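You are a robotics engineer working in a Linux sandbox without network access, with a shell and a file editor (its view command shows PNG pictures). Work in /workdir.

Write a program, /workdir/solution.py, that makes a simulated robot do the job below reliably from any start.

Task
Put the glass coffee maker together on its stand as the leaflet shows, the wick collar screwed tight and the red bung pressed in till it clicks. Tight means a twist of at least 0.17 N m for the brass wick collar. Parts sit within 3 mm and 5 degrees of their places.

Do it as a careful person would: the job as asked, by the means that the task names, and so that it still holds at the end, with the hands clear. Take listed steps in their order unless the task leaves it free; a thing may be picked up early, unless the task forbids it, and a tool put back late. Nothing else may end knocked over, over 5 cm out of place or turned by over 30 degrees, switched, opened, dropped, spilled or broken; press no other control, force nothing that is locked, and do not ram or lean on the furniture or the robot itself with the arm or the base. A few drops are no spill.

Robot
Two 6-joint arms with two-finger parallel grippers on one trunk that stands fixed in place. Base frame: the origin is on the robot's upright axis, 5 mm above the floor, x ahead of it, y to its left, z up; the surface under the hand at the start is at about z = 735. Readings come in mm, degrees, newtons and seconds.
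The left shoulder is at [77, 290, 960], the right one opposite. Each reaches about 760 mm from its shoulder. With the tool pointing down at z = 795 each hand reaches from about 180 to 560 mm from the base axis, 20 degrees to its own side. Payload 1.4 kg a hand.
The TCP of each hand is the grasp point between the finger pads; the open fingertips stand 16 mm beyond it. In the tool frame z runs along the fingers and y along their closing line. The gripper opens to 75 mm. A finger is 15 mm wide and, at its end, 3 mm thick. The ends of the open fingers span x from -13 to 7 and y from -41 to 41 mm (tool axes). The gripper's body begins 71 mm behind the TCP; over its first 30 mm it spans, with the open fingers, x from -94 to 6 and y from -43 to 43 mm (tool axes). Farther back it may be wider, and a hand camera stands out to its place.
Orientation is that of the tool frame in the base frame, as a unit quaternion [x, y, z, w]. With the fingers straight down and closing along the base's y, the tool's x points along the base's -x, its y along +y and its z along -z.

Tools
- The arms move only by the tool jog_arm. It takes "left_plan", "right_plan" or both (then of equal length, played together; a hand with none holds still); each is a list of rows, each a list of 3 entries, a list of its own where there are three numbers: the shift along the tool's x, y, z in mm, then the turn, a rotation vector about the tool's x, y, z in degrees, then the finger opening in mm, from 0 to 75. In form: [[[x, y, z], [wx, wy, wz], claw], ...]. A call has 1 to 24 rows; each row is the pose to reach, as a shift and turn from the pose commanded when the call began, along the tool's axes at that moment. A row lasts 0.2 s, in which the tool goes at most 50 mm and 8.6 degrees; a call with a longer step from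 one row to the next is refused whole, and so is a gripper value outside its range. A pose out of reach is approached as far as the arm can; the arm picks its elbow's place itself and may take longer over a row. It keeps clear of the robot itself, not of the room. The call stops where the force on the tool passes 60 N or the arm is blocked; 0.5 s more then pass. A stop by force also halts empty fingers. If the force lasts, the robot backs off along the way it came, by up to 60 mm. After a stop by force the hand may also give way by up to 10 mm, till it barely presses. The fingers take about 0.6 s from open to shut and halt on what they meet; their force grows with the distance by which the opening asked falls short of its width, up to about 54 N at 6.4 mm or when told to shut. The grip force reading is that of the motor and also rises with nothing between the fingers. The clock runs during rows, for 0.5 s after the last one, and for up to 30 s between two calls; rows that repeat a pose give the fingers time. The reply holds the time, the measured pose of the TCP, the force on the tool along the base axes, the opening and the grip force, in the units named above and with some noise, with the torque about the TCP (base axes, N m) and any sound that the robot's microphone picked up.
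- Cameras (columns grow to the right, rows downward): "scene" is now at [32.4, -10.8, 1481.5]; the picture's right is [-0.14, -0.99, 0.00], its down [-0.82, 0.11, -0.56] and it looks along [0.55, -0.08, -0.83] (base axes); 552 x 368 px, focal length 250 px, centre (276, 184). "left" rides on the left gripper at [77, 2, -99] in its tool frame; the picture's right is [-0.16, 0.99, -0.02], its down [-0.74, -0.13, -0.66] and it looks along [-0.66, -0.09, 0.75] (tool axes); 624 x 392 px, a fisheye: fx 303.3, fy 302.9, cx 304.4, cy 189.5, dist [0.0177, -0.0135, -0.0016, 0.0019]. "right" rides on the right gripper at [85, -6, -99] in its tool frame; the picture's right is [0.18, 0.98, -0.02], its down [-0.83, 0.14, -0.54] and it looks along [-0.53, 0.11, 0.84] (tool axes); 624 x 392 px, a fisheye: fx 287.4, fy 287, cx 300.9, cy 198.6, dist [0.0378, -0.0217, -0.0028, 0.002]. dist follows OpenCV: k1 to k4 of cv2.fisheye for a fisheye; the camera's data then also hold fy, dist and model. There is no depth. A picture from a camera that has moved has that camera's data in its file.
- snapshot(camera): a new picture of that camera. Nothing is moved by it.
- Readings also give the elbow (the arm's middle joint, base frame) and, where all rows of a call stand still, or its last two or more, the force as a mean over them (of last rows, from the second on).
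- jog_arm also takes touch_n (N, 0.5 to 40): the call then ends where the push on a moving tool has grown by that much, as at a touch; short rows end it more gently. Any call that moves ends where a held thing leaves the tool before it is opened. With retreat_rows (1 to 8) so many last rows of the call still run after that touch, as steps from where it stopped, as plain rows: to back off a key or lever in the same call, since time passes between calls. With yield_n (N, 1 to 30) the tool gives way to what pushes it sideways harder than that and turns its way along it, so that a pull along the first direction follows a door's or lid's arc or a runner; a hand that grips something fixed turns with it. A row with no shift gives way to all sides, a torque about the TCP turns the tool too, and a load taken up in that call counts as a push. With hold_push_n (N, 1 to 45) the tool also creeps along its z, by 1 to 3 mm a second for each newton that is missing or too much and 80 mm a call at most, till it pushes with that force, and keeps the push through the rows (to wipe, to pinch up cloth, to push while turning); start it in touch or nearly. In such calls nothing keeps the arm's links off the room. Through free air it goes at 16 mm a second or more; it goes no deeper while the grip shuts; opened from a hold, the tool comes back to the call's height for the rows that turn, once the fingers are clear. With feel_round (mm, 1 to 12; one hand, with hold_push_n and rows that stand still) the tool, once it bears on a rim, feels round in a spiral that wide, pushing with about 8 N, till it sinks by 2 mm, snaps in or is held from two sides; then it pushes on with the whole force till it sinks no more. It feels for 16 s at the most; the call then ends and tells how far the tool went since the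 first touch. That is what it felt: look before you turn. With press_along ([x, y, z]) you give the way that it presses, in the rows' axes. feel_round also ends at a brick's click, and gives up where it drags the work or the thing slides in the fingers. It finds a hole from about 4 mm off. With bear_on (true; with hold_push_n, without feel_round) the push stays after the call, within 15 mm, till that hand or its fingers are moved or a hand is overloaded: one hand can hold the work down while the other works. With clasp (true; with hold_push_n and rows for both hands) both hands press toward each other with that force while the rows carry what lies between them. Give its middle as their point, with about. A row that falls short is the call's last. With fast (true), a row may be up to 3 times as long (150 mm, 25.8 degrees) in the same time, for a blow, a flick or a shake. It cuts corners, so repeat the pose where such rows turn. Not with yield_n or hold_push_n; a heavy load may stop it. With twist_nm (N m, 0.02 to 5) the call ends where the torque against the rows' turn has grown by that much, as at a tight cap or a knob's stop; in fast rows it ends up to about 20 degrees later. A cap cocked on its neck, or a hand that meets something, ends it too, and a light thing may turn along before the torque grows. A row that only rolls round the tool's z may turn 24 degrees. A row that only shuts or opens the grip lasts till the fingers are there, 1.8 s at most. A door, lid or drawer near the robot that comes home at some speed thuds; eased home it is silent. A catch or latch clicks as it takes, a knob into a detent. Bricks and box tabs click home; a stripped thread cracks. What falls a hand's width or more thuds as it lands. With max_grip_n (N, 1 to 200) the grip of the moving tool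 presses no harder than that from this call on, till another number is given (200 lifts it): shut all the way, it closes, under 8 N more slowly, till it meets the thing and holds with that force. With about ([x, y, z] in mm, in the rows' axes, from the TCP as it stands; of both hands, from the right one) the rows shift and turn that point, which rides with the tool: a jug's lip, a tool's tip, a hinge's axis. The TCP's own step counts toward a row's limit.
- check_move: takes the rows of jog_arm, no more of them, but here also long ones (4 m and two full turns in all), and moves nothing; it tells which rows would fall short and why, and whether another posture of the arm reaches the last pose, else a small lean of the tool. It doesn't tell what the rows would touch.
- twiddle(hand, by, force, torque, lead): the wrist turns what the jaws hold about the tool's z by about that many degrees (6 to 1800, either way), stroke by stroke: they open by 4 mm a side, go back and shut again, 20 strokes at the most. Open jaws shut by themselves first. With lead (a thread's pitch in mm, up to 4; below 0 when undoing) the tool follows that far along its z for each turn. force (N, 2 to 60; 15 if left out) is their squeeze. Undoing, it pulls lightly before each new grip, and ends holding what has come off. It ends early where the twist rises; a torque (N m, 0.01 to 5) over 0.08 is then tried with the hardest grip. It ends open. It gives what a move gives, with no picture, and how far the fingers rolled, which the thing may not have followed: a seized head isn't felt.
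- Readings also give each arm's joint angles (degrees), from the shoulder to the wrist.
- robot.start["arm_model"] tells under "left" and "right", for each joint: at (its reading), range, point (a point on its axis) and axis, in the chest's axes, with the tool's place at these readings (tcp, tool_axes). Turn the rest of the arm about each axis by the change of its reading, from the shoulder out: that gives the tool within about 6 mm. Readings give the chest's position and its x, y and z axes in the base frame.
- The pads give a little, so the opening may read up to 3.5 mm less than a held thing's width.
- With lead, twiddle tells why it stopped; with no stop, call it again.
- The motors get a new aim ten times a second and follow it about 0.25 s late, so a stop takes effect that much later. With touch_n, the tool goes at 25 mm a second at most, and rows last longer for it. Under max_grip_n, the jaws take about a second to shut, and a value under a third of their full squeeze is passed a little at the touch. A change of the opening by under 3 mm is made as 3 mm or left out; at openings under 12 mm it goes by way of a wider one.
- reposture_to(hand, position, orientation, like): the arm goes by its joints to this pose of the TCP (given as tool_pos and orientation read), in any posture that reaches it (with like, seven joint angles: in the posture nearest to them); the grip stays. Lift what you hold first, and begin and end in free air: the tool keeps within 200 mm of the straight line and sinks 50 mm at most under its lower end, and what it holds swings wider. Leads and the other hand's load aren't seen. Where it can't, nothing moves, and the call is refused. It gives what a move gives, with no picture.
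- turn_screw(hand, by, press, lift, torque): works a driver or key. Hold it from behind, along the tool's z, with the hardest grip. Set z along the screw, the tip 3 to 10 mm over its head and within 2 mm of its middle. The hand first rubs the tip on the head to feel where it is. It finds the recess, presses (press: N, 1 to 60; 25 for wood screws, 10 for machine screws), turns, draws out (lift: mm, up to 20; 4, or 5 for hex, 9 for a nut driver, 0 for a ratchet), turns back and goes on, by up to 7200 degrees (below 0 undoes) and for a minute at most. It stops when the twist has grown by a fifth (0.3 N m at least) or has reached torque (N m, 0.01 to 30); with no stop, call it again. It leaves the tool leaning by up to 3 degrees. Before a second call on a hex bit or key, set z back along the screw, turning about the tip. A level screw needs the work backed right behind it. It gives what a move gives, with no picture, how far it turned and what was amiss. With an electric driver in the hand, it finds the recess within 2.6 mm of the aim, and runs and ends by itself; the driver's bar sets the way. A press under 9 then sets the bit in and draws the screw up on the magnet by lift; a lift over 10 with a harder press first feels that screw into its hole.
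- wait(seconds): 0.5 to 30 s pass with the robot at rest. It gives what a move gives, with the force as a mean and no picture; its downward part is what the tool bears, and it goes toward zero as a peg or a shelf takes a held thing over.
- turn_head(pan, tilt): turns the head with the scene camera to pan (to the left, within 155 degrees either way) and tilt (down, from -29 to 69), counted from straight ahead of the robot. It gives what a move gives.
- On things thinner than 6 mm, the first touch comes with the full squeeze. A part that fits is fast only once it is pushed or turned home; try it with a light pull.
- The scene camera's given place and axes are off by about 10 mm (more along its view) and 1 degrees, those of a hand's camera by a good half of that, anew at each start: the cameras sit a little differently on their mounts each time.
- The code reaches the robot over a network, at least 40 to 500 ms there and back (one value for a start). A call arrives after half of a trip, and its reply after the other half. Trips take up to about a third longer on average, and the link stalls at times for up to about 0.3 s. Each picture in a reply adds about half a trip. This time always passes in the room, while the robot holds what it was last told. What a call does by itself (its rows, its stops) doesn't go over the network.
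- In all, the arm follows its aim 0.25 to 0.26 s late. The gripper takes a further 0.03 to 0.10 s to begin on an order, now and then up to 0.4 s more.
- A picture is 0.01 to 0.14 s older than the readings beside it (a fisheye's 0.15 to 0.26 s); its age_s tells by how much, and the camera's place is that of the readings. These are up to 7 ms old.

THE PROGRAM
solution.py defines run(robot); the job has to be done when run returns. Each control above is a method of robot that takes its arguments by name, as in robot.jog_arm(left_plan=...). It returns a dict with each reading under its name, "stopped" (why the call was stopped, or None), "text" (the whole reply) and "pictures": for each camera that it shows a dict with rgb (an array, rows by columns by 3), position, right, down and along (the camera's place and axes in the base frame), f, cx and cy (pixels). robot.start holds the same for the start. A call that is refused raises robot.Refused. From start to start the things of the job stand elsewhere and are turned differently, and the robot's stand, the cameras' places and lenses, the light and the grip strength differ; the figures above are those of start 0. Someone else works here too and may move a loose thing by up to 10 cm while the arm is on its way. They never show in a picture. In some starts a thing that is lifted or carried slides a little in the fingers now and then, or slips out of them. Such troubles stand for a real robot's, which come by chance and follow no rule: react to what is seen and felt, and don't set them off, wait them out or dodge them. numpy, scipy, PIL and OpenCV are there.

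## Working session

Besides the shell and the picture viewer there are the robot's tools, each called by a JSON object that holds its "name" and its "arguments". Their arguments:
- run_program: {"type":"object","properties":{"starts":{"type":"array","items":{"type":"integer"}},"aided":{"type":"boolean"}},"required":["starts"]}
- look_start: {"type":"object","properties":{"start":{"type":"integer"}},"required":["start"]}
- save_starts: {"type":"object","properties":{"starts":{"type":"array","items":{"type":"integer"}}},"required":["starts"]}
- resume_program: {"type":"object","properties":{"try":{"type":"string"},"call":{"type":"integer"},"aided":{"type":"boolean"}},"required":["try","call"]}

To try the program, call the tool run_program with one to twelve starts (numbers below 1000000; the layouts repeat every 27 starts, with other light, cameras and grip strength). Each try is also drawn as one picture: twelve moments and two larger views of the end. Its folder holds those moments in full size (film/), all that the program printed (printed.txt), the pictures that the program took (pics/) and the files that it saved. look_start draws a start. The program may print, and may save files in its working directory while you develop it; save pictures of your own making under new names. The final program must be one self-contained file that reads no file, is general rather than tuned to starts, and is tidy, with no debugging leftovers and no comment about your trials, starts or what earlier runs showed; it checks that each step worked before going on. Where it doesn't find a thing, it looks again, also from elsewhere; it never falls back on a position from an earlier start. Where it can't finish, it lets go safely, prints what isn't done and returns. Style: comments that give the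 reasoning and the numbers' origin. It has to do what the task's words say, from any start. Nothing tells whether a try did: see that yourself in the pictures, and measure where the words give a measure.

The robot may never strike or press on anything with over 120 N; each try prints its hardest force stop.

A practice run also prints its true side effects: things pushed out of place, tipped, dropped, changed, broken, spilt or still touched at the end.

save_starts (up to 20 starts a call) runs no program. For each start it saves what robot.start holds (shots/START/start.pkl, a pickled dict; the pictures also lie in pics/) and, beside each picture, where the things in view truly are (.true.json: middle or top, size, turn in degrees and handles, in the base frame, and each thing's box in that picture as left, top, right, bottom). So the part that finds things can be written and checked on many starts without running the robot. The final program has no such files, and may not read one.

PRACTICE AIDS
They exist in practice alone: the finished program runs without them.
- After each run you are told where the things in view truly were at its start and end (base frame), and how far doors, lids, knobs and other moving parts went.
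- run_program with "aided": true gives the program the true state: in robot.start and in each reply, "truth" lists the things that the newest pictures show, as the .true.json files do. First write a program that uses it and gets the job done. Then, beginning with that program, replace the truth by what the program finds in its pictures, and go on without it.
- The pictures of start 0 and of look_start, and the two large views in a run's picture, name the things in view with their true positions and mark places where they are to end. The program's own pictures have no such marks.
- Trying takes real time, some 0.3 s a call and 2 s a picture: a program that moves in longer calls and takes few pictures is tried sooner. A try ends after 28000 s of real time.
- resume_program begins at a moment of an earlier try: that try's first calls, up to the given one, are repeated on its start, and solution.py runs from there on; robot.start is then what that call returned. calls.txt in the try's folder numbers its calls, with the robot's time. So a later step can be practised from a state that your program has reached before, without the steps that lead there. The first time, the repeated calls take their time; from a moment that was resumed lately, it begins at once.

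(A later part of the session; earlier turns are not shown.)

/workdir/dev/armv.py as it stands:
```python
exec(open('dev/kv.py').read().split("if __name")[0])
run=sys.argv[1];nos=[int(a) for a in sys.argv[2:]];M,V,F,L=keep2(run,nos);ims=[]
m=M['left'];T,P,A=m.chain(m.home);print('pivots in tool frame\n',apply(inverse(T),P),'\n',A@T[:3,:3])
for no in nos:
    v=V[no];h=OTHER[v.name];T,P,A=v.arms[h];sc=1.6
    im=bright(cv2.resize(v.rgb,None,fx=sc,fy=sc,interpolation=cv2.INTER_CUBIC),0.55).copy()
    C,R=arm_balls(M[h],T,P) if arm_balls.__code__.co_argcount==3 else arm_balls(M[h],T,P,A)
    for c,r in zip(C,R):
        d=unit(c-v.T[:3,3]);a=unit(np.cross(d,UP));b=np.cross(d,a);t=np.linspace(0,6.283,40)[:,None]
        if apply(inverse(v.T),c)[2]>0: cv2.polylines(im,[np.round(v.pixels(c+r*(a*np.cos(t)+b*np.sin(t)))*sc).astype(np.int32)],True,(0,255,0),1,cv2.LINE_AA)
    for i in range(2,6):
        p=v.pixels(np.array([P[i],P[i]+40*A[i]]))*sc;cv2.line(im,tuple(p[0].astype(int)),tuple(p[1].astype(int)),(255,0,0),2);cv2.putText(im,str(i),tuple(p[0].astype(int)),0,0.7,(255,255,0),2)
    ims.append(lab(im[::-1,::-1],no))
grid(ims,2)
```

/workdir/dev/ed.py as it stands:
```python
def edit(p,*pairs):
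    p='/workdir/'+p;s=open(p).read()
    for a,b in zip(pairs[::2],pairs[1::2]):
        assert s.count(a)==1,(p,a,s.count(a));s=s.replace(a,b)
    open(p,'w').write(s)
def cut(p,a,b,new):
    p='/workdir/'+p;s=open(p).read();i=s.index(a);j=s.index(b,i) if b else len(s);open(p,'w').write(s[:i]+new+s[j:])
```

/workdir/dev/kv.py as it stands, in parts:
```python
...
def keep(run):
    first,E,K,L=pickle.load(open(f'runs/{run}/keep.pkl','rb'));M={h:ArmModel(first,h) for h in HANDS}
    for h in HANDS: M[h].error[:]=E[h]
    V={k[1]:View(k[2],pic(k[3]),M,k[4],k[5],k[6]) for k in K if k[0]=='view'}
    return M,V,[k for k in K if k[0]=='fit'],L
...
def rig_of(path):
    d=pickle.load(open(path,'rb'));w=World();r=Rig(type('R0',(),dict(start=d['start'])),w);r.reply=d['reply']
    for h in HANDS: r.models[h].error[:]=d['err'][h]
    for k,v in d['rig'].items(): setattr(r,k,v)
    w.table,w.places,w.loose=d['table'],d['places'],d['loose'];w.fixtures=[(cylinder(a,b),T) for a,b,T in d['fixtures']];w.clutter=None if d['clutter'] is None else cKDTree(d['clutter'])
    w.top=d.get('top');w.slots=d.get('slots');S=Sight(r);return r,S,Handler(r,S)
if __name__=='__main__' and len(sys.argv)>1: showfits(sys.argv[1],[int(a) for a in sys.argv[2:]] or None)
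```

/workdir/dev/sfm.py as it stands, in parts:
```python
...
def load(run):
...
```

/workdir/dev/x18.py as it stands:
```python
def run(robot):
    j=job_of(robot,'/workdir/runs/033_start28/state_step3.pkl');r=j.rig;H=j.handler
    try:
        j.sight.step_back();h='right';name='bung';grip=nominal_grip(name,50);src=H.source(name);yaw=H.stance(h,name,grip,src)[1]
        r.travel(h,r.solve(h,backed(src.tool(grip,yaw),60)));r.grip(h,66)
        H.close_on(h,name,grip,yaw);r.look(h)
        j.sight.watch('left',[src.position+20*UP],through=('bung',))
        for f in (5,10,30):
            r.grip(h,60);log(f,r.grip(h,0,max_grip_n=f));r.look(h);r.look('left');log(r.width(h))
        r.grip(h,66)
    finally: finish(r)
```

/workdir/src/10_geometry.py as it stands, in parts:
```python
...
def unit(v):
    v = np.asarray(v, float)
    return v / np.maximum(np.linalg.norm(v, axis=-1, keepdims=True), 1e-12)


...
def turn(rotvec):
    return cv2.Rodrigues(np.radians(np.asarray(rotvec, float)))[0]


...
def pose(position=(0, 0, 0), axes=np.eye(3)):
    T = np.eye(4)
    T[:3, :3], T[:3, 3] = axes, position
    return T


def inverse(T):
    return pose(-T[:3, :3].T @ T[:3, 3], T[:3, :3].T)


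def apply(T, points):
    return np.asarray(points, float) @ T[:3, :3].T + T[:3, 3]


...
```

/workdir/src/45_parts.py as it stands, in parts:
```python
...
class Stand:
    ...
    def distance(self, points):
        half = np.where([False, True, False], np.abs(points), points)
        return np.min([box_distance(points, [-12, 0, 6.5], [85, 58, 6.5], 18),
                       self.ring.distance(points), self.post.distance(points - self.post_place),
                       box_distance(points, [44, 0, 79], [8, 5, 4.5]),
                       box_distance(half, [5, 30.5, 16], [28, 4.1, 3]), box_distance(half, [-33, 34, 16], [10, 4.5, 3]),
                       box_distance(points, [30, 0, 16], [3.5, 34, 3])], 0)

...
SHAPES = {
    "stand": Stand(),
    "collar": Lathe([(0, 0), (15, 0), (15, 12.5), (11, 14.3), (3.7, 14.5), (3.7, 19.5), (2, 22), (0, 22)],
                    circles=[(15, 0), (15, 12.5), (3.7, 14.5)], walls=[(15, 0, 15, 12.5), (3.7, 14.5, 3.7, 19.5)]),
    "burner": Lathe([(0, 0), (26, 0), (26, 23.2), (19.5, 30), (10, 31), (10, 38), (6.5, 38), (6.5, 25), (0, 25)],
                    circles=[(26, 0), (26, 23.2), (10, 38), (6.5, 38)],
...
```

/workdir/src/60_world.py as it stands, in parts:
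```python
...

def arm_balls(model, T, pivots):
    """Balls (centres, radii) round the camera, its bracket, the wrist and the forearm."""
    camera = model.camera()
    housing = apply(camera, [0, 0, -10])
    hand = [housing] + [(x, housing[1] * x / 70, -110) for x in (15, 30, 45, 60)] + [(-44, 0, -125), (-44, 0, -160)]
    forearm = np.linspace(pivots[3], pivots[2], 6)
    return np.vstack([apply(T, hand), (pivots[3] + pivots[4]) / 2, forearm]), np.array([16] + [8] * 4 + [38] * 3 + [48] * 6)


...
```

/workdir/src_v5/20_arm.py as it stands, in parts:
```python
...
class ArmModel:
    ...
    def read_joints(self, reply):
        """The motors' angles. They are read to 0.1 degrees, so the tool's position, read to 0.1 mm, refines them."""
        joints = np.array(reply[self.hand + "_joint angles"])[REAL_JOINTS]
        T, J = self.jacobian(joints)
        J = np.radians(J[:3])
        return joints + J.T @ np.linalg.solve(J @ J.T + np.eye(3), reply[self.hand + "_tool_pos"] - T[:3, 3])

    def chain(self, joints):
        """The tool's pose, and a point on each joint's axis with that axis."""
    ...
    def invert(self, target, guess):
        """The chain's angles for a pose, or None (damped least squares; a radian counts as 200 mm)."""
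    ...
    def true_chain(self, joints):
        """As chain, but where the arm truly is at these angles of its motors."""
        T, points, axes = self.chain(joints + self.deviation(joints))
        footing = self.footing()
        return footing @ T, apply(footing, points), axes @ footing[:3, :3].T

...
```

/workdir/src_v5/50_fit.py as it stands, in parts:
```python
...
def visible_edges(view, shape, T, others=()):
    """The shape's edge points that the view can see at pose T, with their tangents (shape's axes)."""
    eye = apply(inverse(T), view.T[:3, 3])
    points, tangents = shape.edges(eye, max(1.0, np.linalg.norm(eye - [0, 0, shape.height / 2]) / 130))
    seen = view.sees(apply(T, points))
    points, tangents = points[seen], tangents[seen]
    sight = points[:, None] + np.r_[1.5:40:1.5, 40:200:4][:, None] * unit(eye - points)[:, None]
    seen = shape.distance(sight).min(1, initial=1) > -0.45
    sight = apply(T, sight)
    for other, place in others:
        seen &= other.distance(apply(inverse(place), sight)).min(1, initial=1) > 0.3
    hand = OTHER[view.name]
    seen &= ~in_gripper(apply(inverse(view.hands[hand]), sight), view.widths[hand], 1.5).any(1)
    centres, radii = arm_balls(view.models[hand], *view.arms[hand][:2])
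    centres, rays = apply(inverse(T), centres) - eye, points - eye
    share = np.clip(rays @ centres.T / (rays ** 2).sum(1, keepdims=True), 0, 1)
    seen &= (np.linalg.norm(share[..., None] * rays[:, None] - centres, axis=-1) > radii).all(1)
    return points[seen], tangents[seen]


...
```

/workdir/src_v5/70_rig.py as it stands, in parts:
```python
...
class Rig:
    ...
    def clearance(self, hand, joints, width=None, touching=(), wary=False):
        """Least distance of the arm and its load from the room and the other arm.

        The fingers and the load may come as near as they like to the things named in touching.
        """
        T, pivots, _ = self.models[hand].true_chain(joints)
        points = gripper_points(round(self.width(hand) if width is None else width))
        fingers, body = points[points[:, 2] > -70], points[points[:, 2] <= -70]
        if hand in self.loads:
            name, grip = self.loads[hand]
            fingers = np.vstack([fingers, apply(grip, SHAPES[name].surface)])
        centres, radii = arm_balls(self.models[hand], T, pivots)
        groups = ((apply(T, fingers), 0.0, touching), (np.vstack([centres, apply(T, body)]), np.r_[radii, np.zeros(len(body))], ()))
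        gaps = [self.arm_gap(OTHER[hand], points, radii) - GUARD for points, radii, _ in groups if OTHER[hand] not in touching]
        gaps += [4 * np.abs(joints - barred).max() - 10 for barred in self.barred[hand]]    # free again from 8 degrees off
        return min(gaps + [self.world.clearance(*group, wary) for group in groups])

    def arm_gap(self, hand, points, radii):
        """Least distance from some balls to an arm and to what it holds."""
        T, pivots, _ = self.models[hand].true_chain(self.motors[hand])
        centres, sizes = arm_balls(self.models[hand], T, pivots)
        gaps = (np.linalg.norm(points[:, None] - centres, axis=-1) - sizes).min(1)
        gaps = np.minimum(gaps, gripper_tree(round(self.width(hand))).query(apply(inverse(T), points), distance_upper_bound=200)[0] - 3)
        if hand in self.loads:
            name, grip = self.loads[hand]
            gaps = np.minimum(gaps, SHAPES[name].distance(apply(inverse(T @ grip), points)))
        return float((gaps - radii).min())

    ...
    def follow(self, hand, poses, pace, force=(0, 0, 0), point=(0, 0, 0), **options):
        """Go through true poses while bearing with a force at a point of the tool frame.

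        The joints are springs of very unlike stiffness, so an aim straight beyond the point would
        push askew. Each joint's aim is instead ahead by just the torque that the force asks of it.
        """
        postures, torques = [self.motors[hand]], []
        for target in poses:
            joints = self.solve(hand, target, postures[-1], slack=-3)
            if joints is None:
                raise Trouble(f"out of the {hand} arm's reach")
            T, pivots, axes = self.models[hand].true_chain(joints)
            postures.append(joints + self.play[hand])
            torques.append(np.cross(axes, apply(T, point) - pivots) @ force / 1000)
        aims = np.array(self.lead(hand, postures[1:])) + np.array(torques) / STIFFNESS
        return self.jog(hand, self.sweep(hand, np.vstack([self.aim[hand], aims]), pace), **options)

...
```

```bash
cd /workdir && cat src/80_sight.py
```

```text
# ------------------------------------------------------------------ looking

# The left hand's poses (x, y, z, yaw, pitch; mirrored for the right) from which the table is first
# seen. They stay above everything, and vary every joint so that its offset shows.
SURVEY = [(300, 470, 1030, -35, 20), (250, 330, 1030, -5, 5), (400, 380, 1030, -35, 20), (380, 300, 1090, -30, 60),
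          (330, 230, 1120, -10, 30), (500, 200, 1040, -25, 35), (520, 50, 1070, 10, 55), (400, 100, 1030, 15, 20),
          (330, 0, 1040, -65, 20), (270, 130, 1030, -20, 10), (260, 220, 1030, 25, 12)]
REST = (250, 450, 1020, -10, 25)                 # out of the other arm's way, off the table
LOADED_REST = (400, 400, 1040, 0)                # the same for a hand whose pitch is set by its load
TABLE_HEIGHTS = np.arange(708, 765, 3)           # 735, give or take the robot's stand and the calibration
# The rack, measured from pictures: the height of each part's foot in it, its posts' radius and
# height, and their distance.
RACK_FOOT = {"funnel": 15.0, "rod": 17.0}
RACK_POSTS = {"funnel": cylinder(15, 114), "rod": cylinder(12, 45)}
RACK_BOARD, RACK_SPAN = cylinder(40, 17), 90.0
CLEAR_SIGHT = unit([-0.33, 0.0, 0.94])    # the middle of what a hand's camera sees past its fingertips (tool axes)
HAND_ROOM = 110.0                         # the gripper's body and its camera reach this far from the fingertips
GOOD_SHARE, ENOUGH_EDGES = 0.33, 25       # a part in place shows half of its edges or more, a bare table a tenth
SURE_SHARE = 0.45                         # the best of many wrong guesses comes to about 0.3


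def is_good(fit):
    return fit.share >= GOOD_SHARE and fit.count >= ENOUGH_EDGES


def merit(fit):
    return fit.share * min(fit.count, 100)


def hand_pose(hand, x, y, z, yaw, pitch):
    return pose([x, y * SIDE[hand], z], hand_axes(yaw * SIDE[hand], pitch))


def middle(name, T):
    return apply(T, [0, 0, SHAPES[name].height / 2])


def nearest_views(views, point, count):
    seeing = [view for view in views if view.sees(point[None])[0]]
    return sorted(seeing, key=lambda view: np.linalg.norm(view.T[:3, 3] - point))[:count]


class Sight:
    """Finding the parts, and measuring them with the hands' cameras."""

    def __init__(self, rig):
        self.rig, self.world = rig, rig.world
        self.tours = 0

    def sighting(self, view, name, frame=BASE):
        held = [(SHAPES[part], view.hands[hand] @ grip) for hand, (part, grip) in view.loads.items() if part != name]
        through = ["funnel"] if name == "rod" else []    # the rod shows well through the glass
        return view, frame, self.world.obstacles([name] + through) + held

    def fit(self, name, start, spread, views):
        return fit_shape(SHAPES[name], start, spread, [self.sighting(view, name) for view in views], middle(name, BASE))

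    def rest(self, hand):
        """Bring a hand out of the way; what it holds stays upright."""
        rig = self.rig
        place = (*LOADED_REST, np.clip(grip_pitch(rig.loads[hand][1]), 0, 90)) if hand in rig.loads else REST
        target = hand_pose(hand, *place)
        if apart(rig.tool(hand), target)[0] > 30:
            rig.travel(hand, rig.solve(hand, target))

    def step_back(self):
        for hand in HANDS:
            self.rest(hand)

    def visit(self, hand, joints):
        """The view from a posture, in a list that is empty if the arm cannot get there."""
        if joints is None or self.rig.clearance(hand, joints) < 10:
            return []
        try:
            self.rig.travel(hand, joints)
        except Dropped:
            raise
        except Trouble:
            return []
        return [self.rig.look(hand)]

    # ---- the first look

    def tour(self):
        """Views from all the survey's poses, one arm after the other; each new tour varies them a little."""
        views = []
        places = SURVEY + min(self.tours, 1) * np.random.default_rng(self.tours).normal(size=np.shape(SURVEY)) * [15, 15, 4, 6, 5]
        self.tours += 1
        self.step_back()
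        for hand in (hand for hand in HANDS if hand not in self.rig.loads):
            for place in places:
                views += self.visit(hand, self.rig.solve(hand, hand_pose(hand, *place), slack=0))
            self.rest(hand)
        return views

    def survey(self):
        rig = self.rig
        for hand in HANDS:
            start = rig.tool(hand)[:3, 3]
            rig.move(hand, pose([*start[:2], max(start[2], 1020)], hand_axes(0, 20)), pace=25)
        views = self.tour()
        self.find_parts(views, self.calibrate(views))

    def calibrate(self, views):
        """Returns the points of the room that were seen."""
        models = self.rig.models
        mounts = {hand: fit_mount(models[hand], [view for view in views if view.name == hand]) for hand in HANDS}
        for hand in HANDS:
            models[hand].error[CAMERA] = mounts[hand][0]
        for view in views:
            view.place()
            view.mask_gripper()
        points, sightings = adjust_bundle(models, views, mounts)
        if min(sightings.values()) < 150 or min(mount[2] for mount in mounts.values()) < 0.6:
            raise Trouble("the cameras could not be calibrated")
        return points

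    def find_parts(self, views, points):
        world, maps = self.world, EdgeMaps(views, *TABLE_AREA)
        # A part also answers to another's circles, but less well than that one does itself.
        found, names = {}, [name for name in MARKS if name != "lamp"]
        peaks = [(*peak, name) for name in names for peak in maps.peaks(name, TABLE_HEIGHTS, 4)]
        for score, place, name in sorted(peaks, key=lambda peak: -peak[0]):
            if score > 0.25 and name not in found and all(np.linalg.norm(place - other) > 40 for other in found.values()):
                found[name] = place
        if len(found) < len(names):
            raise Trouble("cannot find the " + " and the ".join(set(names) - set(found)))
        found["funnel"][2] += RACK_FOOT["funnel"]
        world.places = {name: pose(place) for name, place in found.items()}

        def best_of(name, starts, spread):
            fits = [self.fit(name, T, spread, nearest_views(views, middle(name, T), 5)) for T in starts]
            world.places[name] = max(fits, key=merit).T

        def refine(rise):
            for name, T in world.places.items():
                spread = [2, 2, rise, 0, 0, 2 * (name == "stand")]
                world.places[name] = self.fit(name, T, spread, nearest_views(views, middle(name, T), 10)).T

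        best_of("stand", [spun(world.places["stand"], yaw) for yaw in range(0, 360, 15)], [1, 1, 1.5, 0, 0, 6])
        best_of("rod", [pose(found["funnel"] + RACK_SPAN * heading(yaw)) for yaw in range(0, 360, 10)], [6, 6, 2, 0, 0, 0])
        refine(3)
        points = apply(self.level(), points)
        for view in views:
            view.place()
        refine(0.3)
        world.loose = set(world.places) - set(RACK_POSTS)
        world.slots = {name: world.places[name] for name in RACK_POSTS}
        feet = {name: np.r_[world.places[name][:2, 3], world.table] for name in RACK_POSTS}
        world.fixtures = [(RACK_POSTS[name], pose(foot)) for name, foot in feet.items()]
        world.fixtures += [(RACK_BOARD, pose(foot)) for foot in np.linspace(*feet.values(), 3)]
        covered = cover(views, world.table, np.abs(PLOTS[..., 0] - 450) < 150, world.obstacles()) > 0.4
        world.top = ~ndimage.binary_dilation(ndimage.binary_opening(covered, np.ones((3, 3))), iterations=2)
        # What else stands on the table shows as features in company; a lone one is a false match.
        points = points[(points[:, 2] > world.table + 60) & (np.abs(points[:, :2]).max(1) < 950)]
        points = points[[min(world.clearance(point[None]), *(self.rig.arm_gap(hand, point[None], 40) for hand in HANDS)) > 25
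                         for point in points]]
        points = points[cKDTree(points).query(points, 4)[0][:, 3] < 50]
        world.clutter = cKDTree(points) if len(points) else None

    def level(self):
        """The features leave a common tilt of both arms open; the parts' feet, on a level table, settle it."""
        world = self.world
        feet = np.array([T[:3, 3] - RACK_FOOT.get(name, 0) * UP for name, T in world.places.items()])
        centre = feet.mean(0)
        slope = np.linalg.lstsq(feet[:, :2] - centre[:2], feet[:, 2] - centre[2], rcond=None)[0]
        R = turn(np.degrees([-slope[1], slope[0], 0]))
        change = pose(centre - R @ centre, R)
        for model in self.rig.models.values():
            footing = change @ model.footing()
            model.error[FOOTING] = np.r_[apply(footing, model.points[0]) - model.points[0], turn_of(footing[:3, :3])[:2]]
        world.table = centre[2]
        for name, T in world.places.items():
            world.places[name] = pose([*T[:2, 3], world.table + RACK_FOOT.get(name, 0)], T[:3, :3])
        return change

    # ---- keeping track

    def viewpoints(self, hand, points, count, pitches, distances, through):
        """Postures in which the hand's camera sees the points, and from sides that together tell their depth."""
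        rig, model, centre = self.rig, self.rig.models[hand], points[0]
        other, radial, found = OTHER[hand], bearing(centre - model.base), []
        for yaw, pitch in product(range(-75, 76, 15), pitches):
            R = hand_axes(radial + yaw, pitch)
            for distance in distances:
                eye = centre - distance * R @ CLEAR_SIGHT
                joints = rig.solve(hand, pose(eye - R @ model.camera()[:3, 3], R), slack=5)
                if joints is None or rig.clearance(hand, joints, OPEN, wary=True) < MARGIN + 8:
                    continue
                lines = np.linspace(points, np.broadcast_to(eye, np.shape(points)), 30)[3:].reshape(-1, 3)
                if (rig.arm_gap(other, lines[len(lines) // 4:], 0.0) > 8
                        and self.world.clearance(lines, 0.0, ("table", *through)) > 8):
                    across = np.eye(3) - np.outer(R @ CLEAR_SIGHT, R @ CLEAR_SIGHT)
                    found.append((joints, (across + 0.02 * np.eye(3)) / distance ** 2))
                    break

        def blur(chosen):
            return np.trace(np.linalg.inv(sum(found[n][1] for n in chosen)))

        chosen = list(min(combinations(range(len(found)), min(count, len(found), 2)), key=blur)) if found else []
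        while len(chosen) < min(count, len(found)):
            chosen.append(min(set(range(len(found))) - set(chosen), key=lambda n: blur(chosen + [n])))
        return [found[n][0] for n in chosen]

    def watch(self, hand, points, count=2, pitches=(25, 40, 55, 68), distances=(190, 225, 265, 320), through=()):
        """Views of some points by a hand, aimed at the first of them if the hand is empty."""
        if hand in self.rig.loads:
            return [self.rig.look(hand)]
        if self.rig.opening[hand] != OPEN:
            self.rig.grip(hand, OPEN)
        views = []
        for _ in range(2):    # a posture that the robot refuses is not chosen again
            postures = self.viewpoints(hand, points, count, pitches, distances, through)
            postures.sort(key=lambda joints: np.abs(joints - self.rig.motors[hand])[:3].sum())
            views += [view for joints in postures for view in self.visit(hand, joints)]
            if len(views) >= len(postures):
                break
        return views

    def refit(self, name, views):
        """Fit a part near where it is believed to be."""
        T = self.world.places[name]
        tilt = 3.0 if lean(T) > 5 else 0.0 if name in self.world.loose or name == "stand" else 1.0
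        return self.fit(name, T, [2.5, 2.5, max(1.5, tilt), tilt, tilt, 1.0 * (name == "stand")], views)

    def confirm(self, name, views):
        """Whether the views show the part about where it is believed to be; if so its place is refined."""
        fit = self.refit(name, views)
        if is_good(fit):
            self.world.places[name] = fit.T
        return is_good(fit)

    def watcher(self, point):
        """The empty hand that is nearest to a point."""
        return min(HANDS, key=lambda hand: (hand in self.rig.loads, np.linalg.norm(point - self.rig.models[hand].base)))

    def check(self, name, hand=None):
        """Make sure of a part's place in new views. False if it had moved."""
        was = self.world.places[name]
        views = self.watch(hand or self.watcher(was[:3, 3]), [middle(name, was)], through=(name, "funnel", "globe"))
        if not self.confirm(name, views):
            askew = self.fit(name, was, [6, 6, 4, 8, 8, 0], views)
            if was[2, 3] > self.world.table + 8 and is_good(askew) and askew.share > SURE_SHARE:
                self.world.places[name] = askew.T
            else:
                self.search(name)
        return apart(was, self.world.places[name])[0] < 10

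    def review(self, hand, point, but=None):
        """Before a hand goes down to a point: check the things that may have been moved into its way. False if one had."""
        rig, world, posture = self.rig, self.world, self.rig.motors[hand]
        near = [name for name in sorted(world.loose - {but}) if point[2] - 60 < world.table + SHAPES[name].height
                and np.linalg.norm((world.places[name][:3, 3] - point)[:2]) < STRAY + SHAPES[name].radius + HAND_ROOM]
        views = [rig.look(hand), rig.look(OTHER[hand])] if near else []
        for name in near:
            # What is out of both cameras' sight is worth a look of its own only if it is tall enough to be upset.
            fit = self.refit(name, views)
            if not is_good(fit) and (fit.count >= ENOUGH_EDGES or SHAPES[name].height > 60) and not self.check(name, OTHER[hand]):
                return False
        self.rest(OTHER[hand])
        if np.abs(rig.motors[hand] - posture).max() > 2:
            rig.travel(hand, posture)
        return True

    def refresh(self):
        """Step back and check everything that someone may have moved."""
        self.step_back()
        views = [self.rig.look(hand) for hand in HANDS]
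        for name in sorted(self.world.loose | {"stand"} & set(self.world.places)):
            if not is_good(self.refit(name, views)):
                self.check(name)
                self.step_back()

    def search(self, name):
        """Look for a part that is no longer where it was: round that place first, then everywhere."""
        world, shape, was = self.world, SHAPES[name], self.world.places[name]
        last = np.r_[was[:2, 3], world.table]
        # Until it is found, all the room where it may be is kept clear of.
        world.fixtures.append((cylinder(STRAY + shape.radius, shape.height), pose(last)))
        try:
            for hand in HANDS:
                self.rise(hand, world.table + shape.height + 60)
            self.rest(OTHER[self.watcher(last)])
            views = self.watch(self.watcher(last), [last + 140 * UP], 4, (5, 15, 25), (200, 260), tuple(world.places))
        finally:
            world.fixtures.pop()
        world.loose |= {name} - {"stand"}
        for area in ((last[:2] - 170, last[:2] + 170), TABLE_AREA):
            views += self.tour() if area is TABLE_AREA else []
            fit = self.pick_out(name, views, area)
            if fit.share < 0.6 and RESTS[name]:    # a part on its head has many of its edges where an upright one would
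                fit = max(fit, self.find_fallen(name, views), key=merit)
            if is_good(fit) and fit.share > SURE_SHARE:
                break
        world.places[name] = was
        if not is_good(fit):
            raise Trouble(f"cannot find the {name} again")
        carried = set(world.places) - world.loose - {part for part in world.slots if world.in_rack(part)} if name == "stand" else set()
        for part in carried | {name}:
            world.places[part] = fit.T @ inverse(was) @ world.places[part]

    def pick_out(self, name, views, area):
        """The best fit of a part that stands somewhere in an area of the table."""
        world, fits = self.world, [Fit(BASE, 0.0, 0)]
        yaws = bearing(world.places[name][:3, 0]) + (np.arange(-45, 46, 15) if name == "stand" else np.zeros(1))
        for score, place in EdgeMaps(views, *area).peaks(name, [world.table], 5) if views and name in MARKS else ():
            others = [other for other in world.loose - {name} if apart(world.places[other], pose(place))[0] < 25]
            if score > 0.2 and not others:
                near = nearest_views(views, middle(name, pose(place)), 6)
                fits += [self.fit(name, spun(pose(place), yaw), [2, 2, 1.5, 0, 0, 6 * (name == "stand")], near) for yaw in yaws]
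        return max(fits, key=merit)

    def find_fallen(self, name, views):
        """The best fit of a part, in any way that it can lie, where something unknown covers the table."""
        world, fits = self.world, [Fit(BASE, 0.0, 0)]
        covered = world.top * (cover(views, world.table, world.top, world.obstacles([name])) > 0.6)
        patches, count = ndimage.label(ndimage.binary_opening(covered, np.ones((2, 2))))
        for patch in sorted((PLOTS[patches == n + 1] for n in range(count)), key=len)[:-4:-1]:
            spot = patch.mean(0) + world.table * UP
            if len(patch) > 12 and max(fits, key=merit).share < SURE_SHARE:
                world.places[name] = resting(name, spot, RESTS[name][0])
                near = self.watch(self.watcher(spot), [spot + 15 * UP], 3, (10, 25, 40, 55), through=(name,))
                near += nearest_views(views, spot, 4 - len(near))
                for tilt in RESTS[name]:
                    level = 2 + 7 * np.abs(heading(tilt))    # the spread in the part's axes is wide only along the table
                    fits += [self.fit(name, resting(name, spot, tilt, yaw), [level[0], 9, level[1], 7 * bool(tilt % 180), 2 * bool(tilt % 180), 0], near)
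                             for yaw in range(0, 360, 20 if tilt % 180 else 360)]
                world.places[name] = max(fits, key=merit).T
                fits.append(self.refit(name, near))
        return max(fits, key=merit)

    def rise(self, hand, height):
        """Lift a hand that is lower than this, drawing it in as far as its reach asks."""
        rig, T = self.rig, self.rig.tool(hand)
        back = unit((rig.models[hand].base - T[:3, 3]) * [1, 1, 0])
        targets = [shifted(T, (height - T[2, 3]) * UP + behind * back) for behind in (0, 30, 60, 100)]
        target = next((target for target in targets if rig.solve(hand, target, rig.motors[hand]) is not None), None)
        if T[2, 3] < height and target is not None:
            rig.move(hand, target, pace=15)

    def measure_grip(self, hand):
        """Measure the held part in the hand's own picture: it can slide along the pads and swivel between them."""
        name, grip = self.rig.loads[hand]
        view, pivot = self.rig.look(hand), apply(inverse(grip), [0, 0, 5])
        fits = [fit_shape(SHAPES[name], grip, spread, [self.sighting(view, name, view.hands[hand])], pivot)
                for spread in ([1, 0.4, 1, 0.4, 1, 0], [4, 0.4, 4, 0.5, 7, 0])]
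        fit = fits[1] if fits[1].share > fits[0].share + 0.05 else fits[0]
        if is_good(fit):
            self.rig.loads[hand] = name, fit.T
        return is_good(fit)

    def relate(self, name, start, spread, host, level, views, pivot=(0, 0, 0)):
        """Fit a part in views that also show the top of another, which they are first lined up on.

        What is wrong with a camera's pose moves both parts alike in its picture, and drops out.
        """
        sightings, place = [], self.world.places[host]
        for view in views:
            _, _, others = self.sighting(view, host)
            anchor = fit_shape(Upper(SHAPES[host], level), place, [3, 3, 3, 0, 0, 0], [(view, BASE, others)])
            if is_good(anchor):
                sightings.append(self.sighting(view, name, anchor.T @ inverse(place)))
        return fit_shape(SHAPES[name], start, spread, sightings, pivot) if sightings else Fit(start, 0.0, 0)
```

```bash
cd /workdir && cp -r src src_v6 && sed -n 15,35p src/50_fit.py && python3 - <<'EOF'
exec(open('dev/ed.py').read())
edit('src/60_world.py','''def arm_balls(model, T, pivots):
    """Balls (centres, radii) round the camera, its bracket, the wrist and the forearm."""''','''def arm_balls(model, T, pivots, axes):
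    """Balls (centres, radii) round the camera, its bracket, the wrist's motors and the forearm, as the other camera sees them."""''',
'''    return np.vstack([apply(T, hand), (pivots[3] + pivots[4]) / 2, forearm]), np.array([16] + [8] * 4 + [38] * 3 + [48] * 6)''',
'''    wrist = [(pivots[3] + pivots[4]) / 2, pivots[4] + 25 * axes[4]]
    return np.vstack([apply(T, hand), wrist, forearm]), np.array([16] + [8] * 4 + [38] * 4 + [48] * 6)''')
edit('src/50_fit.py','*view.arms[hand][:2])','*view.arms[hand])')
edit('src/70_rig.py','''        T, pivots, _ = self.models[hand].true_chain(joints)
''','''        T, pivots, axes = self.models[hand].true_chain(joints)
''','centres, radii = arm_balls(self.models[hand], T, pivots)','centres, radii = arm_balls(self.models[hand], T, pivots, axes)',
'T, pivots, _ = self.models[hand].true_chain(self.motors[hand])','T, pivots, axes = self.models[hand].true_chain(self.motors[hand])','sizes = arm_balls(self.models[hand], T, pivots)','sizes = arm_balls(self.models[hand], T, pivots, axes)')
EOF
python3 dev/armv.py 033_start28 338 343 353 363 | tail -1
```

```text
    seen = view.sees(apply(T, points))
    points, tangents = points[seen], tangents[seen]
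    sight = points[:, None] + np.r_[1.5:40:1.5, 40:200:4][:, None] * unit(eye - points)[:, None]
    seen = shape.distance(sight).min(1, initial=1) > -0.45
    sight = apply(T, sight)
    for other, place in others:
        seen &= other.distance(apply(inverse(place), sight)).min(1, initial=1) > 0.3
    hand = OTHER[view.name]
    seen &= ~in_gripper(apply(inverse(view.hands[hand]), sight), view.widths[hand], 1.5).any(1)
    centres, radii = arm_balls(view.models[hand], *view.arms[hand][:2])
    centres, rays = apply(inverse(T), centres) - eye, points - eye
    share = np.clip(rays @ centres.T / (rays ** 2).sum(1, keepdims=True), 0, 1)
    seen &= (np.linalg.norm(share[..., None] * rays[:, None] - centres, axis=-1) > radii).all(1)
    return points[seen], tangents[seen]


def edge_profiles(view, points, tangents, reach):
    """Edge strength across each point, in half pixels out to the reach, and how the point's
    distance across its edge changes per mm that it moves (base axes)."""
    q = apply(inverse(view.T), points)
    J = view.lens.jacobian(q) @ view.T[:3, :3].T
 [ 0.    0.   -1.  ]]
```

View /workdir/v/a.png

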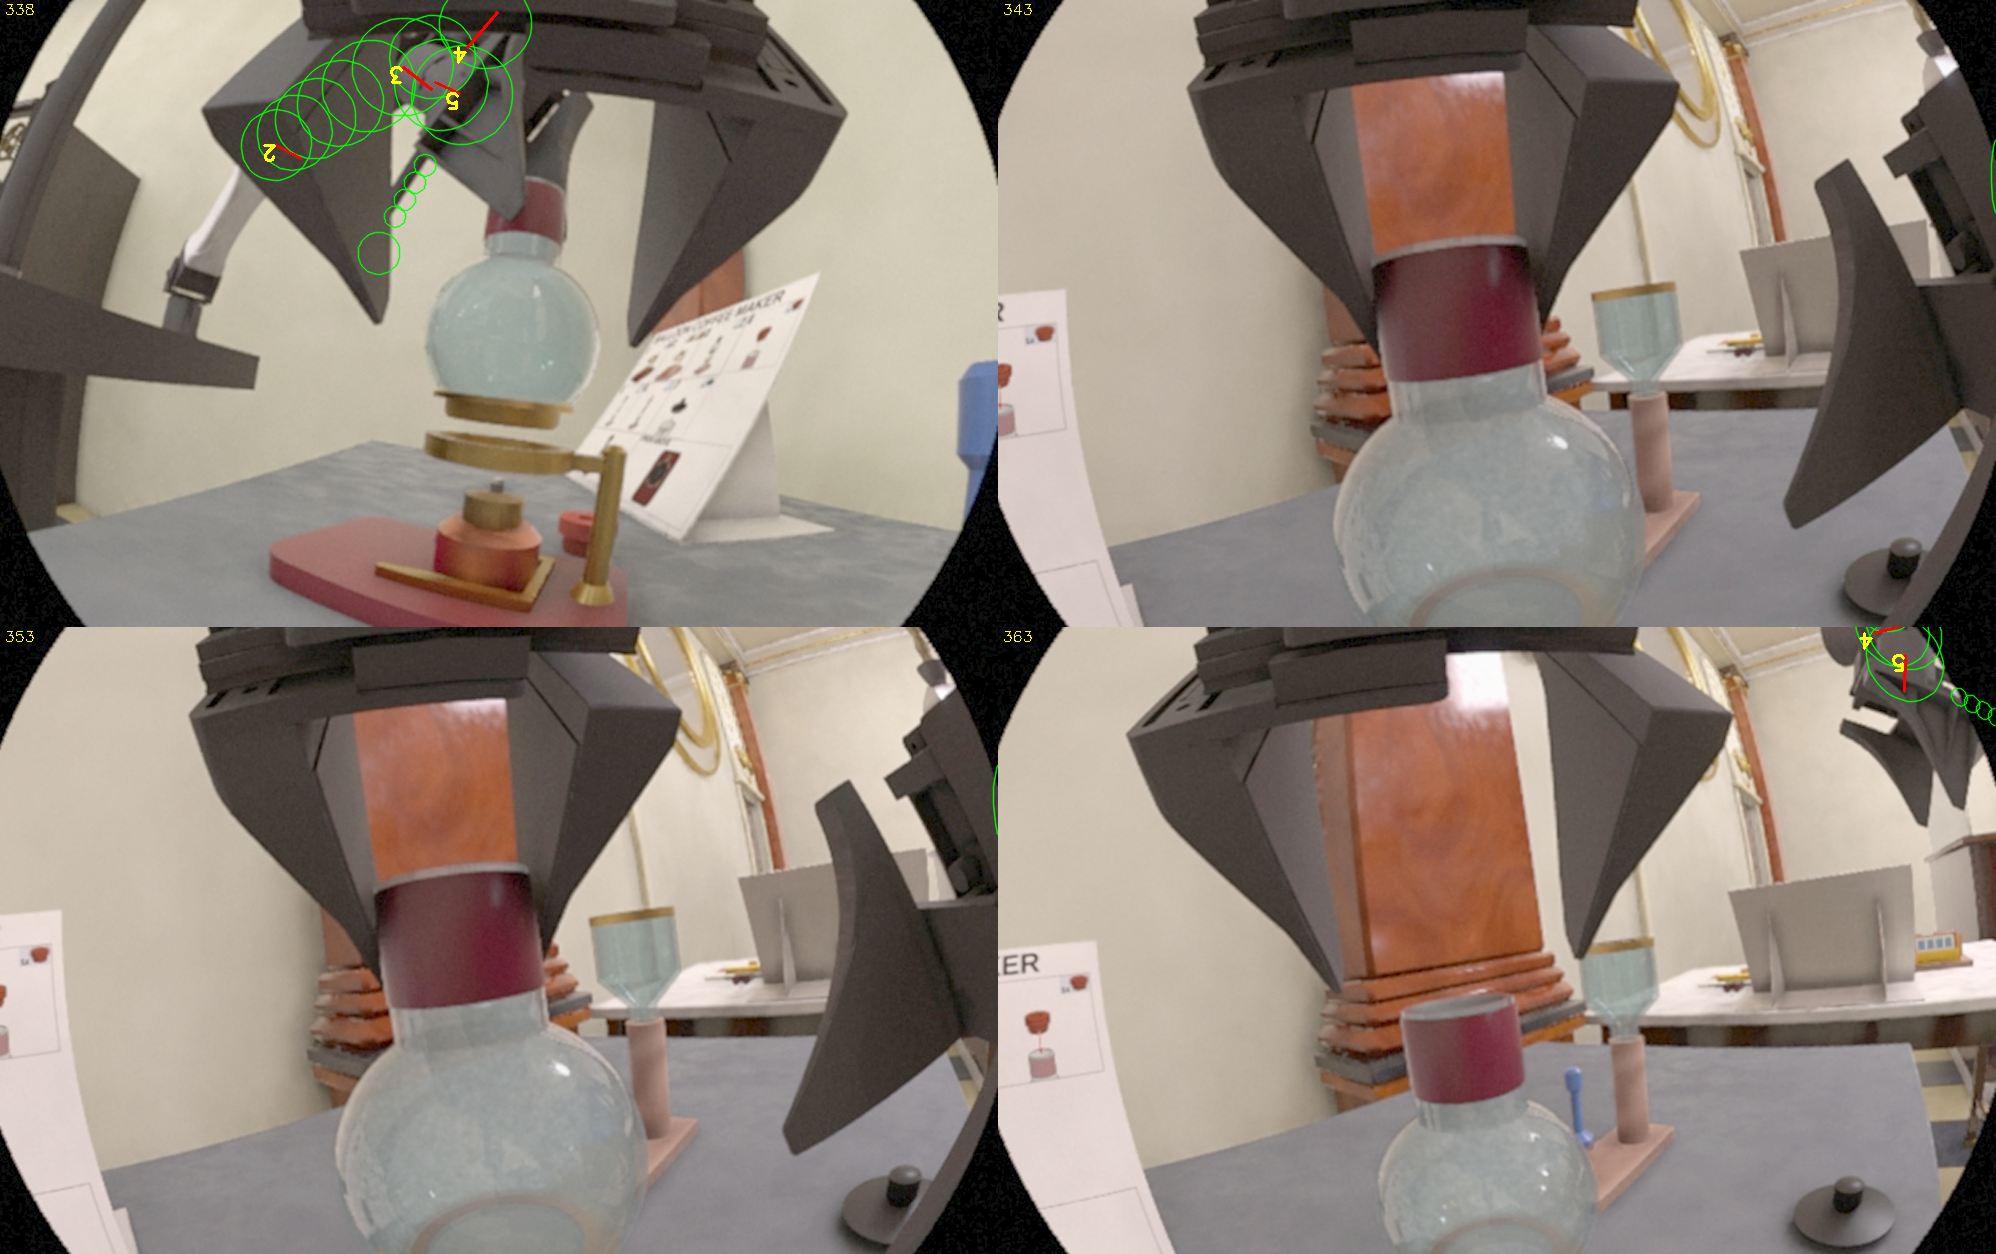

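```bash
cd /workdir && ls runs/033_start28/*.pkl runs/036_start11/*.pkl; cat > dev/t29.py <<'EOF'
exec(open('dev/kv.py').read().split("if __name")[0])
def rep(run,state,calls,h):
    r,S,H=rig_of(f'runs/{run}/{state}');L=pickle.load(open(f'runs/{run}/keep.pkl','rb'))[3];m=r.models[h];off=OFF.get(run,0)
    for c in calls:
        name,k,rp=L[c-1-off];q=m.read_joints(L[c-2-off][2] if h+'_joint angles' in L[c-2-off][2] else L[c-3-off][2]);T0=m.chain(q)[0];out=[]
        print(c,name,[x for x in rp if 'leant' in x])
        for row in k[h+'_plan']:
            q=m.invert(T0@pose(row[0],turn(row[1])),q);C,R=arm_balls(m,*m.true_chain(q))
            d={n:SHAPES[n].distance(apply(inverse(T),C))-R for n,T in r.world.places.items()}
            d['rack']=np.min([s.distance(apply(inverse(T),C)) for s,T in r.world.fixtures],0)-R;d['table']=C[:,2]-R-r.world.table
            n=min(d,key=lambda n:d[n].min());out.append(f'{n}:{d[n].argmin()}:{d[n].min():.0f}')
        print('  ',*out,q.round())
OFF={'036_start11':303}
rep('033_start28','state_step3.pkl',[336,339,364,367],'right')
rep('036_start11','state_step1.pkl',[408,409,410],'left')
EOF
python3 dev/t29.py
```

```text
runs/033_start28/keep.pkl
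runs/033_start28/state_step0.pkl
runs/033_start28/state_step1.pkl
runs/033_start28/state_step2.pkl
runs/033_start28/state_step3.pkl
runs/033_start28/state_trouble1.pkl
runs/033_start28/state_trouble2.pkl
runs/033_start28/state_trouble3.pkl
runs/033_start28/state_trouble4.pkl
runs/033_start28/state_trouble5.pkl
runs/036_start11/keep.pkl
runs/036_start11/state_step1.pkl
runs/036_start11/state_step2.pkl
runs/036_start11/state_trouble1.pkl
336 jog_arm ['the right forearm leant on something, up to 4 N']
   funnel:5:315 funnel:5:291 funnel:5:267 funnel:5:241 funnel:5:214 funnel:5:187 funnel:5:159 funnel:5:131 funnel:5:105 funnel:5:81 funnel:8:60 funnel:8:39 funnel:8:33 [-10.  39.  94.  46.  24. -95.]
339 jog_arm []
   funnel:8:41 funnel:8:60 funnel:8:83 funnel:0:100 funnel:0:107 funnel:0:110 funnel:8:113 funnel:8:119 lid:0:101 lid:0:84 lid:0:72 lid:0:66 lid:0:66 lid:0:73 lid:0:82 table:0:82 table:0:80 table:0:79 table:0:79 table:0:79 [ 21.   7. 160. -56.  95.  -4.]
364 jog_arm ['the right forearm leant on something, up to 7 N']
   funnel:5:314 funnel:5:290 funnel:5:266 funnel:5:240 funnel:5:214 funnel:5:187 funnel:5:159 funnel:5:132 funnel:5:106 funnel:5:83 funnel:8:62 funnel:8:41 funnel:8:35 [-10.  39.  94.  47.  24. -95.]
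367 jog_arm ['the right forearm leant on something, up to 4 N']
   funnel:8:44 funnel:8:64 funnel:8:85 lid:0:86 lid:0:92 lid:0:98 lid:0:106 lid:0:120 globe:5:140 globe:5:145 globe:5:154 globe:5:167 globe:5:181 globe:5:197 globe:5:212 globe:5:227 globe:5:241 table:0:242 table:0:238 table:0:235 table:0:232 table:0:231 table:0:225 table:0:208 [ 46. -33. 144.  23. 125.  23.]
408 jog_arm ['the left forearm leant on something, up to 4 N']
   stand:8:38 stand:8:33 stand:8:27 stand:8:22 stand:8:17 stand:8:13 stand:8:8 stand:8:4 stand:8:-1 stand:8:-4 [ 25.  55.  89.  55. 118. -46.]
409 jog_arm ['the left forearm leant on something, up to 11 N']
   stand:8:-5 stand:8:-7 stand:8:-9 stand:8:-11 [ 25.  56.  88.  54. 118. -46.]
410 jog_arm ['the left forearm leant on something, up to 8 N']
   stand:8:-0 stand:8:3 [ 24.  54.  88.  55. 116. -46.]
```

```bash
cd /workdir && cat > dev/t30.py <<'EOF'
exec(open('dev/kv.py').read().split("if __name")[0])
run='033_start28';h='right'
r,S,H=rig_of(f'runs/{run}/state_step3.pkl');L=pickle.load(open(f'runs/{run}/keep.pkl','rb'))[3];m=r.models[h]
print({n:T[:3,3].round() for n,T in r.world.places.items()},r.world.table)
for c in (336,337,364,365):
    q=m.read_joints(L[c-1][2]);T,P,A=m.true_chain(q);C,R=arm_balls(m,T,P,A);print(c,q.round(1),L[c-1][2]['right_force'],L[c-1][2]['right_wrist_torque'],[x for x in L[c-1][2] if 'leant' in x])
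print(P.round(),C.round(),T[:3,3],T[:3,2]);print('cam-forearm',(np.linalg.norm(C[0]-C[9:],axis=1)).round())
print(SHAPES['funnel'].distance(apply(inverse(r.world.places['funnel']),C))-R)
print([ (c,[t['centre'] for t in L[c][2].get('truth') or [] if 'funnel' in t['name']]) for c in range(325,380) if L[c][2].get('truth')])
EOF
python3 dev/t30.py; grep -n "" runs/033_start28/calls.txt | sed -n 336,338p | cut -c1-200; ls runs/033_start28/film
```

```text
{'bung': array([601., -60., 730.]), 'stand': array([ 509., -146.,  734.]), 'lid': array([ 359., -325.,  731.]), 'funnel': array([ 564., -424.,  746.]), 'rod': array([ 571., -334.,  748.]), 'lamp': array([ 509., -146.,  748.]), 'globe': array([ 509., -146.,  810.])} 730.7744866731548
336 [-11.1  38.4  93.8  46.7  24.1 -95.9] [-1.5, 0.5, 2.7] [-0.02, 0.0, 0.03] ['the right forearm leant on something, up to 4 N']
337 [-11.1  38.4  93.8  46.8  24.2 -95.9] [-0.7, 0.6, 1.8] [-0.02, -0.03, 0.0] []
364 [-10.5  38.3  93.8  47.4  24.7 -95. ] [-4.9, 1.5, 1.5] [-0.04, 0.05, -0.02] ['the right forearm leant on something, up to 7 N']
365 [-10.5  38.2  93.8  47.5  24.7 -95. ] [-2.2, 0.8, 0.8] [-0.05, 0.01, 0.02] []
[[  61. -304.  912.]
 [  80. -308.  953.]
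 [ 240. -339. 1161.]
 [ 458. -381. 1041.]
 [ 497. -389.  967.]
 [ 465. -349.  954.]] [[ 466. -376.  831.]
 [ 465. -353.  891.]
 [ 466. -359.  877.]
 [ 466. -364.  863.]
 [ 466. -370.  849.]
 [ 466. -344.  951.]
 [ 459. -376.  965.]
 [ 477. -385. 1004.]
 [ 472. -384.  967.]
 [ 458. -381. 1041.]
 [ 414. -373. 1065.]
 [ 370. -365. 1089.]
 [ 327. -356. 1113.]
 [ 283. -348. 1137.]
 [ 240. -339. 1161.]] [ 484.9  -247.08  862.88] [ 0.18  0.91 -0.38]
cam-forearm [210. 240. 275. 315. 357. 402.]
[ 81.97  77.32  74.5   76.76  82.26  54.65  50.35  50.18  36.62  81.61 127.71 176.04 225.24 274.87 324.73]
[(325, [[561.0, -427.0, 849.0], [360.0, -328.0, 755.0]]), (326, [[561.0, -427.0, 849.0], [360.0, -328.0, 755.0]]), (327, [[561.0, -427.0, 849.0], [360.0, -328.0, 755.0]]), (328, [[561.0, -427.0, 849.0], [360.0, -328.0, 755.0]]), (329, [[561.0, -427.0, 849.0], [360.0, -328.0, 755.0]]), (330, [[561.0, -427.0, 849.0], [360.0, -328.0, 755.0]]), (331, [[561.0, -427.0, 849.0], [360.0, -328.0, 755.0]]), (332, [[561.0, -427.0, 849.0], [360.0, -328.0, 755.0]]), (333, [[561.0, -427.0, 849.0], [360.0, -328.0, 755.0]]), (334, [[561.0, -427.0, 849.0], [360.0, -328.0, 755.0]]), (335, [[562.0, -427.0, 849.0], [360.0, -328.0, 755.0]]), (336, [[562.0, -427.0, 849.0], [360.0, -328.0, 755.0]]), (337, [[562.0, -427.0, 849.0], [360.0, -328.0, 755.0]]), (338, [[562.0, -427.0, 849.0], [360.0, -328.0, 755.0]]), (339, [[562.0, -427.0, 849.0], [360.0, -328.0, 755.0]]), (340, [[562.0, -427.0, 849.0], [360.0, -328.0, 755.0]]), (341, [[562.0, -427.0, 849.0], [360.0, -328.0, 755.0]]), (342, [[562.0, -427.0, 849.0], [360.0, -328.0, 755.0]]), (343, [[562.0, -427.0, 849.0], [360.0, -328.0, 755.0]]), (344, [[562.0, -427.0, 849.0], [360.0, -328.0, 755.0]]), (345, [[562.0, -427.0, 849.0], [360.0, -328.0, 755.0]]), (346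, [[562.0, -427.0, 849.0], [360.0, -328.0, 755.0]]), (347, [[562.0, -427.0, 849.0], [360.0, -328.0, 755.0]]), (348, [[562.0, -427.0, 849.0], [360.0, -328.0, 755.0]]), (349, [[562.0, -427.0, 849.0], [360.0, -328.0, 755.0]]), (350, [[562.0, -427.0, 849.0], [360.0, -328.0, 755.0]]), (351, [[562.0, -427.0, 849.0], [360.0, -328.0, 755.0]]), (352, [[562.0, -427.0, 849.0], [360.0, -328.0, 755.0]]), (353, [[562.0, -427.0, 849.0], [360.0, -328.0, 755.0]]), (354, [[562.0, -427.0, 849.0], [360.0, -328.0, 755.0]]), (355, [[562.0, -427.0, 849.0], [360.0, -328.0, 755.0]]), (356, [[562.0, -427.0, 849.0], [360.0, -328.0, 755.0]]), (357, [[562.0, -427.0, 849.0], [360.0, -328.0, 755.0]]), (358, [[562.0, -427.0, 849.0], [360.0, -328.0, 755.0]]), (359, [[562.0, -427.0, 849.0], [360.0, -328.0, 755.0]]), (360, [[562.0, -427.0, 849.0], [360.0, -328.0, 755.0]]), (361, [[562.0, -427.0, 849.0], [360.0, -328.0, 755.0]]), (362, [[562.0, -427.0, 849.0], [360.0, -328.0, 755.0]]), (363, [[562.0, -426.0, 849.0], [360.0, -328.0, 755.0]]), (364, [[562.0, -426.0, 849.0], [360.0, -328.0, 755.0]]), (365, [[562.0, -426.0, 849.0], [360.0, -328.0, 755.0]]), (366, [[560.0, -427.0, 849.0], [360.0, -328.0, 755.0]]), (367, [[560.0, -427.0, 849.0], [360.0, -328.0, 755.0]]), (368, [[560.0, -427.0, 849.0], [360.0, -328.0, 755.0]]), (369, [[560.0, -427.0, 849.0], [360.0, -328.0, 755.0]]), (370, [[560.0, -427.0, 849.0], [360.0, -328.0, 755.0]]), (371, [[560.0, -427.0, 849.0], [360.0, -328.0, 755.0]]), (372, [[560.0, -427.0, 849.0], [360.0, -328.0, 755.0]]), (373, [[560.0, -427.0, 849.0], [360.0, -328.0, 755.0]]), (374, [[560.0, -427.0, 849.0], [360.0, -328.0, 755.0]]), (375, [[560.0, -427.0, 849.0], [360.0, -328.0, 755.0]]), (376, [[560.0, -427.0, 849.0], [360.0, -328.0, 755.0]]), (377, [[560.0, -427.0, 849.0], [360.0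, -328.0, 755.0]]), (378, [[560.0, -427.0, 849.0], [360.0, -328.0, 755.0]]), (379, [[560.0, -427.0, 849.0], [360.0, -328.0, 755.0]])]
336:336 696.5 s jog_arm
337:337 697.9 s wait
338:338 698.3 s snapshot
00_0s.png
01_77s.png
02_167s.png
03_344s.png
04_535s.png
05_914s.png
06_1128s.png
07_1546s.png
08_1908s.png
09_2606s.png
10_3043s.png
11_3435s.png
```

```bash
cd /workdir && cp src_v6/*.py src/ && python3 - <<'EOF'
exec(open('dev/ed.py').read())
edit('src/60_world.py','''    """Balls (centres, radii) round the camera, its bracket, the wrist and the forearm."""''','''    """Balls (centres, radii) round the camera, its bracket, the wrist and the forearm, sized from pictures."""''',
'''    return np.vstack([apply(T, hand), (pivots[3] + pivots[4]) / 2, forearm]), np.array([16] + [8] * 4 + [38] * 3 + [48] * 6)''',
'''    # The fifth joint's motor stands out 50 mm from its pivot, away from where the wrist's axes cross.
    wrist = [(pivots[3] + pivots[4]) / 2, pivots[4] + 25 * unit(pivots[4] - apply(T, [-44, 0, -166]))]
    return np.vstack([apply(T, hand), wrist, forearm]), np.array([16] + [8] * 4 + [38] * 4 + [48] * 6)''')
EOF
sed -i 's/C,R=arm_balls(m,\*m.true_chain(q))/C,R=arm_balls(m,*m.true_chain(q)[:2])/' dev/t29.py; python3 dev/t29.py | cut -c1-250
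```

```text
336 jog_arm ['the right forearm leant on something, up to 4 N']
   funnel:5:315 funnel:5:291 funnel:5:267 funnel:5:241 funnel:5:214 funnel:5:187 funnel:5:159 funnel:5:131 funnel:8:103 funnel:8:71 funnel:8:37 funnel:8:2 funnel:8:-10 [-10.  39.  94.  46.  24. -95.]
339 jog_arm []
   funnel:8:3 funnel:8:29 funnel:8:49 funnel:8:71 funnel:8:79 funnel:8:77 funnel:8:77 funnel:8:84 funnel:8:99 lid:0:84 lid:0:72 lid:0:66 lid:0:66 lid:0:73 lid:0:82 table:0:82 table:0:80 table:0:79 table:0:79 table:0:79 [ 21.   7. 160. -56.  95.  -4.]
364 jog_arm ['the right forearm leant on something, up to 7 N']
   funnel:5:314 funnel:5:290 funnel:5:266 funnel:5:240 funnel:5:214 funnel:5:187 funnel:5:159 funnel:5:132 funnel:8:103 funnel:8:71 funnel:8:39 funnel:8:4 funnel:8:-7 [-10.  39.  94.  47.  24. -95.]
367 jog_arm ['the right forearm leant on something, up to 4 N']
   funnel:8:-2 funnel:8:13 funnel:8:32 funnel:8:40 funnel:8:46 funnel:8:63 funnel:8:89 funnel:8:120 globe:5:140 globe:5:145 globe:5:154 globe:5:167 globe:5:181 globe:5:197 globe:5:212 globe:5:227 globe:5:241 table:0:242 table:0:238 table:0:235 table:
408 jog_arm ['the left forearm leant on something, up to 4 N']
   stand:8:38 stand:8:33 stand:8:27 stand:8:22 stand:8:17 stand:8:13 stand:8:8 stand:8:4 stand:8:-0 stand:8:-4 [ 25.  55.  89.  55. 118. -46.]
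409 jog_arm ['the left forearm leant on something, up to 11 N']
   stand:8:-5 stand:8:-7 stand:8:-9 stand:8:-11 [ 25.  56.  88.  54. 118. -46.]
410 jog_arm ['the left forearm leant on something, up to 8 N']
   stand:8:-0 stand:8:3 [ 24.  54.  88.  55. 116. -46.]
```

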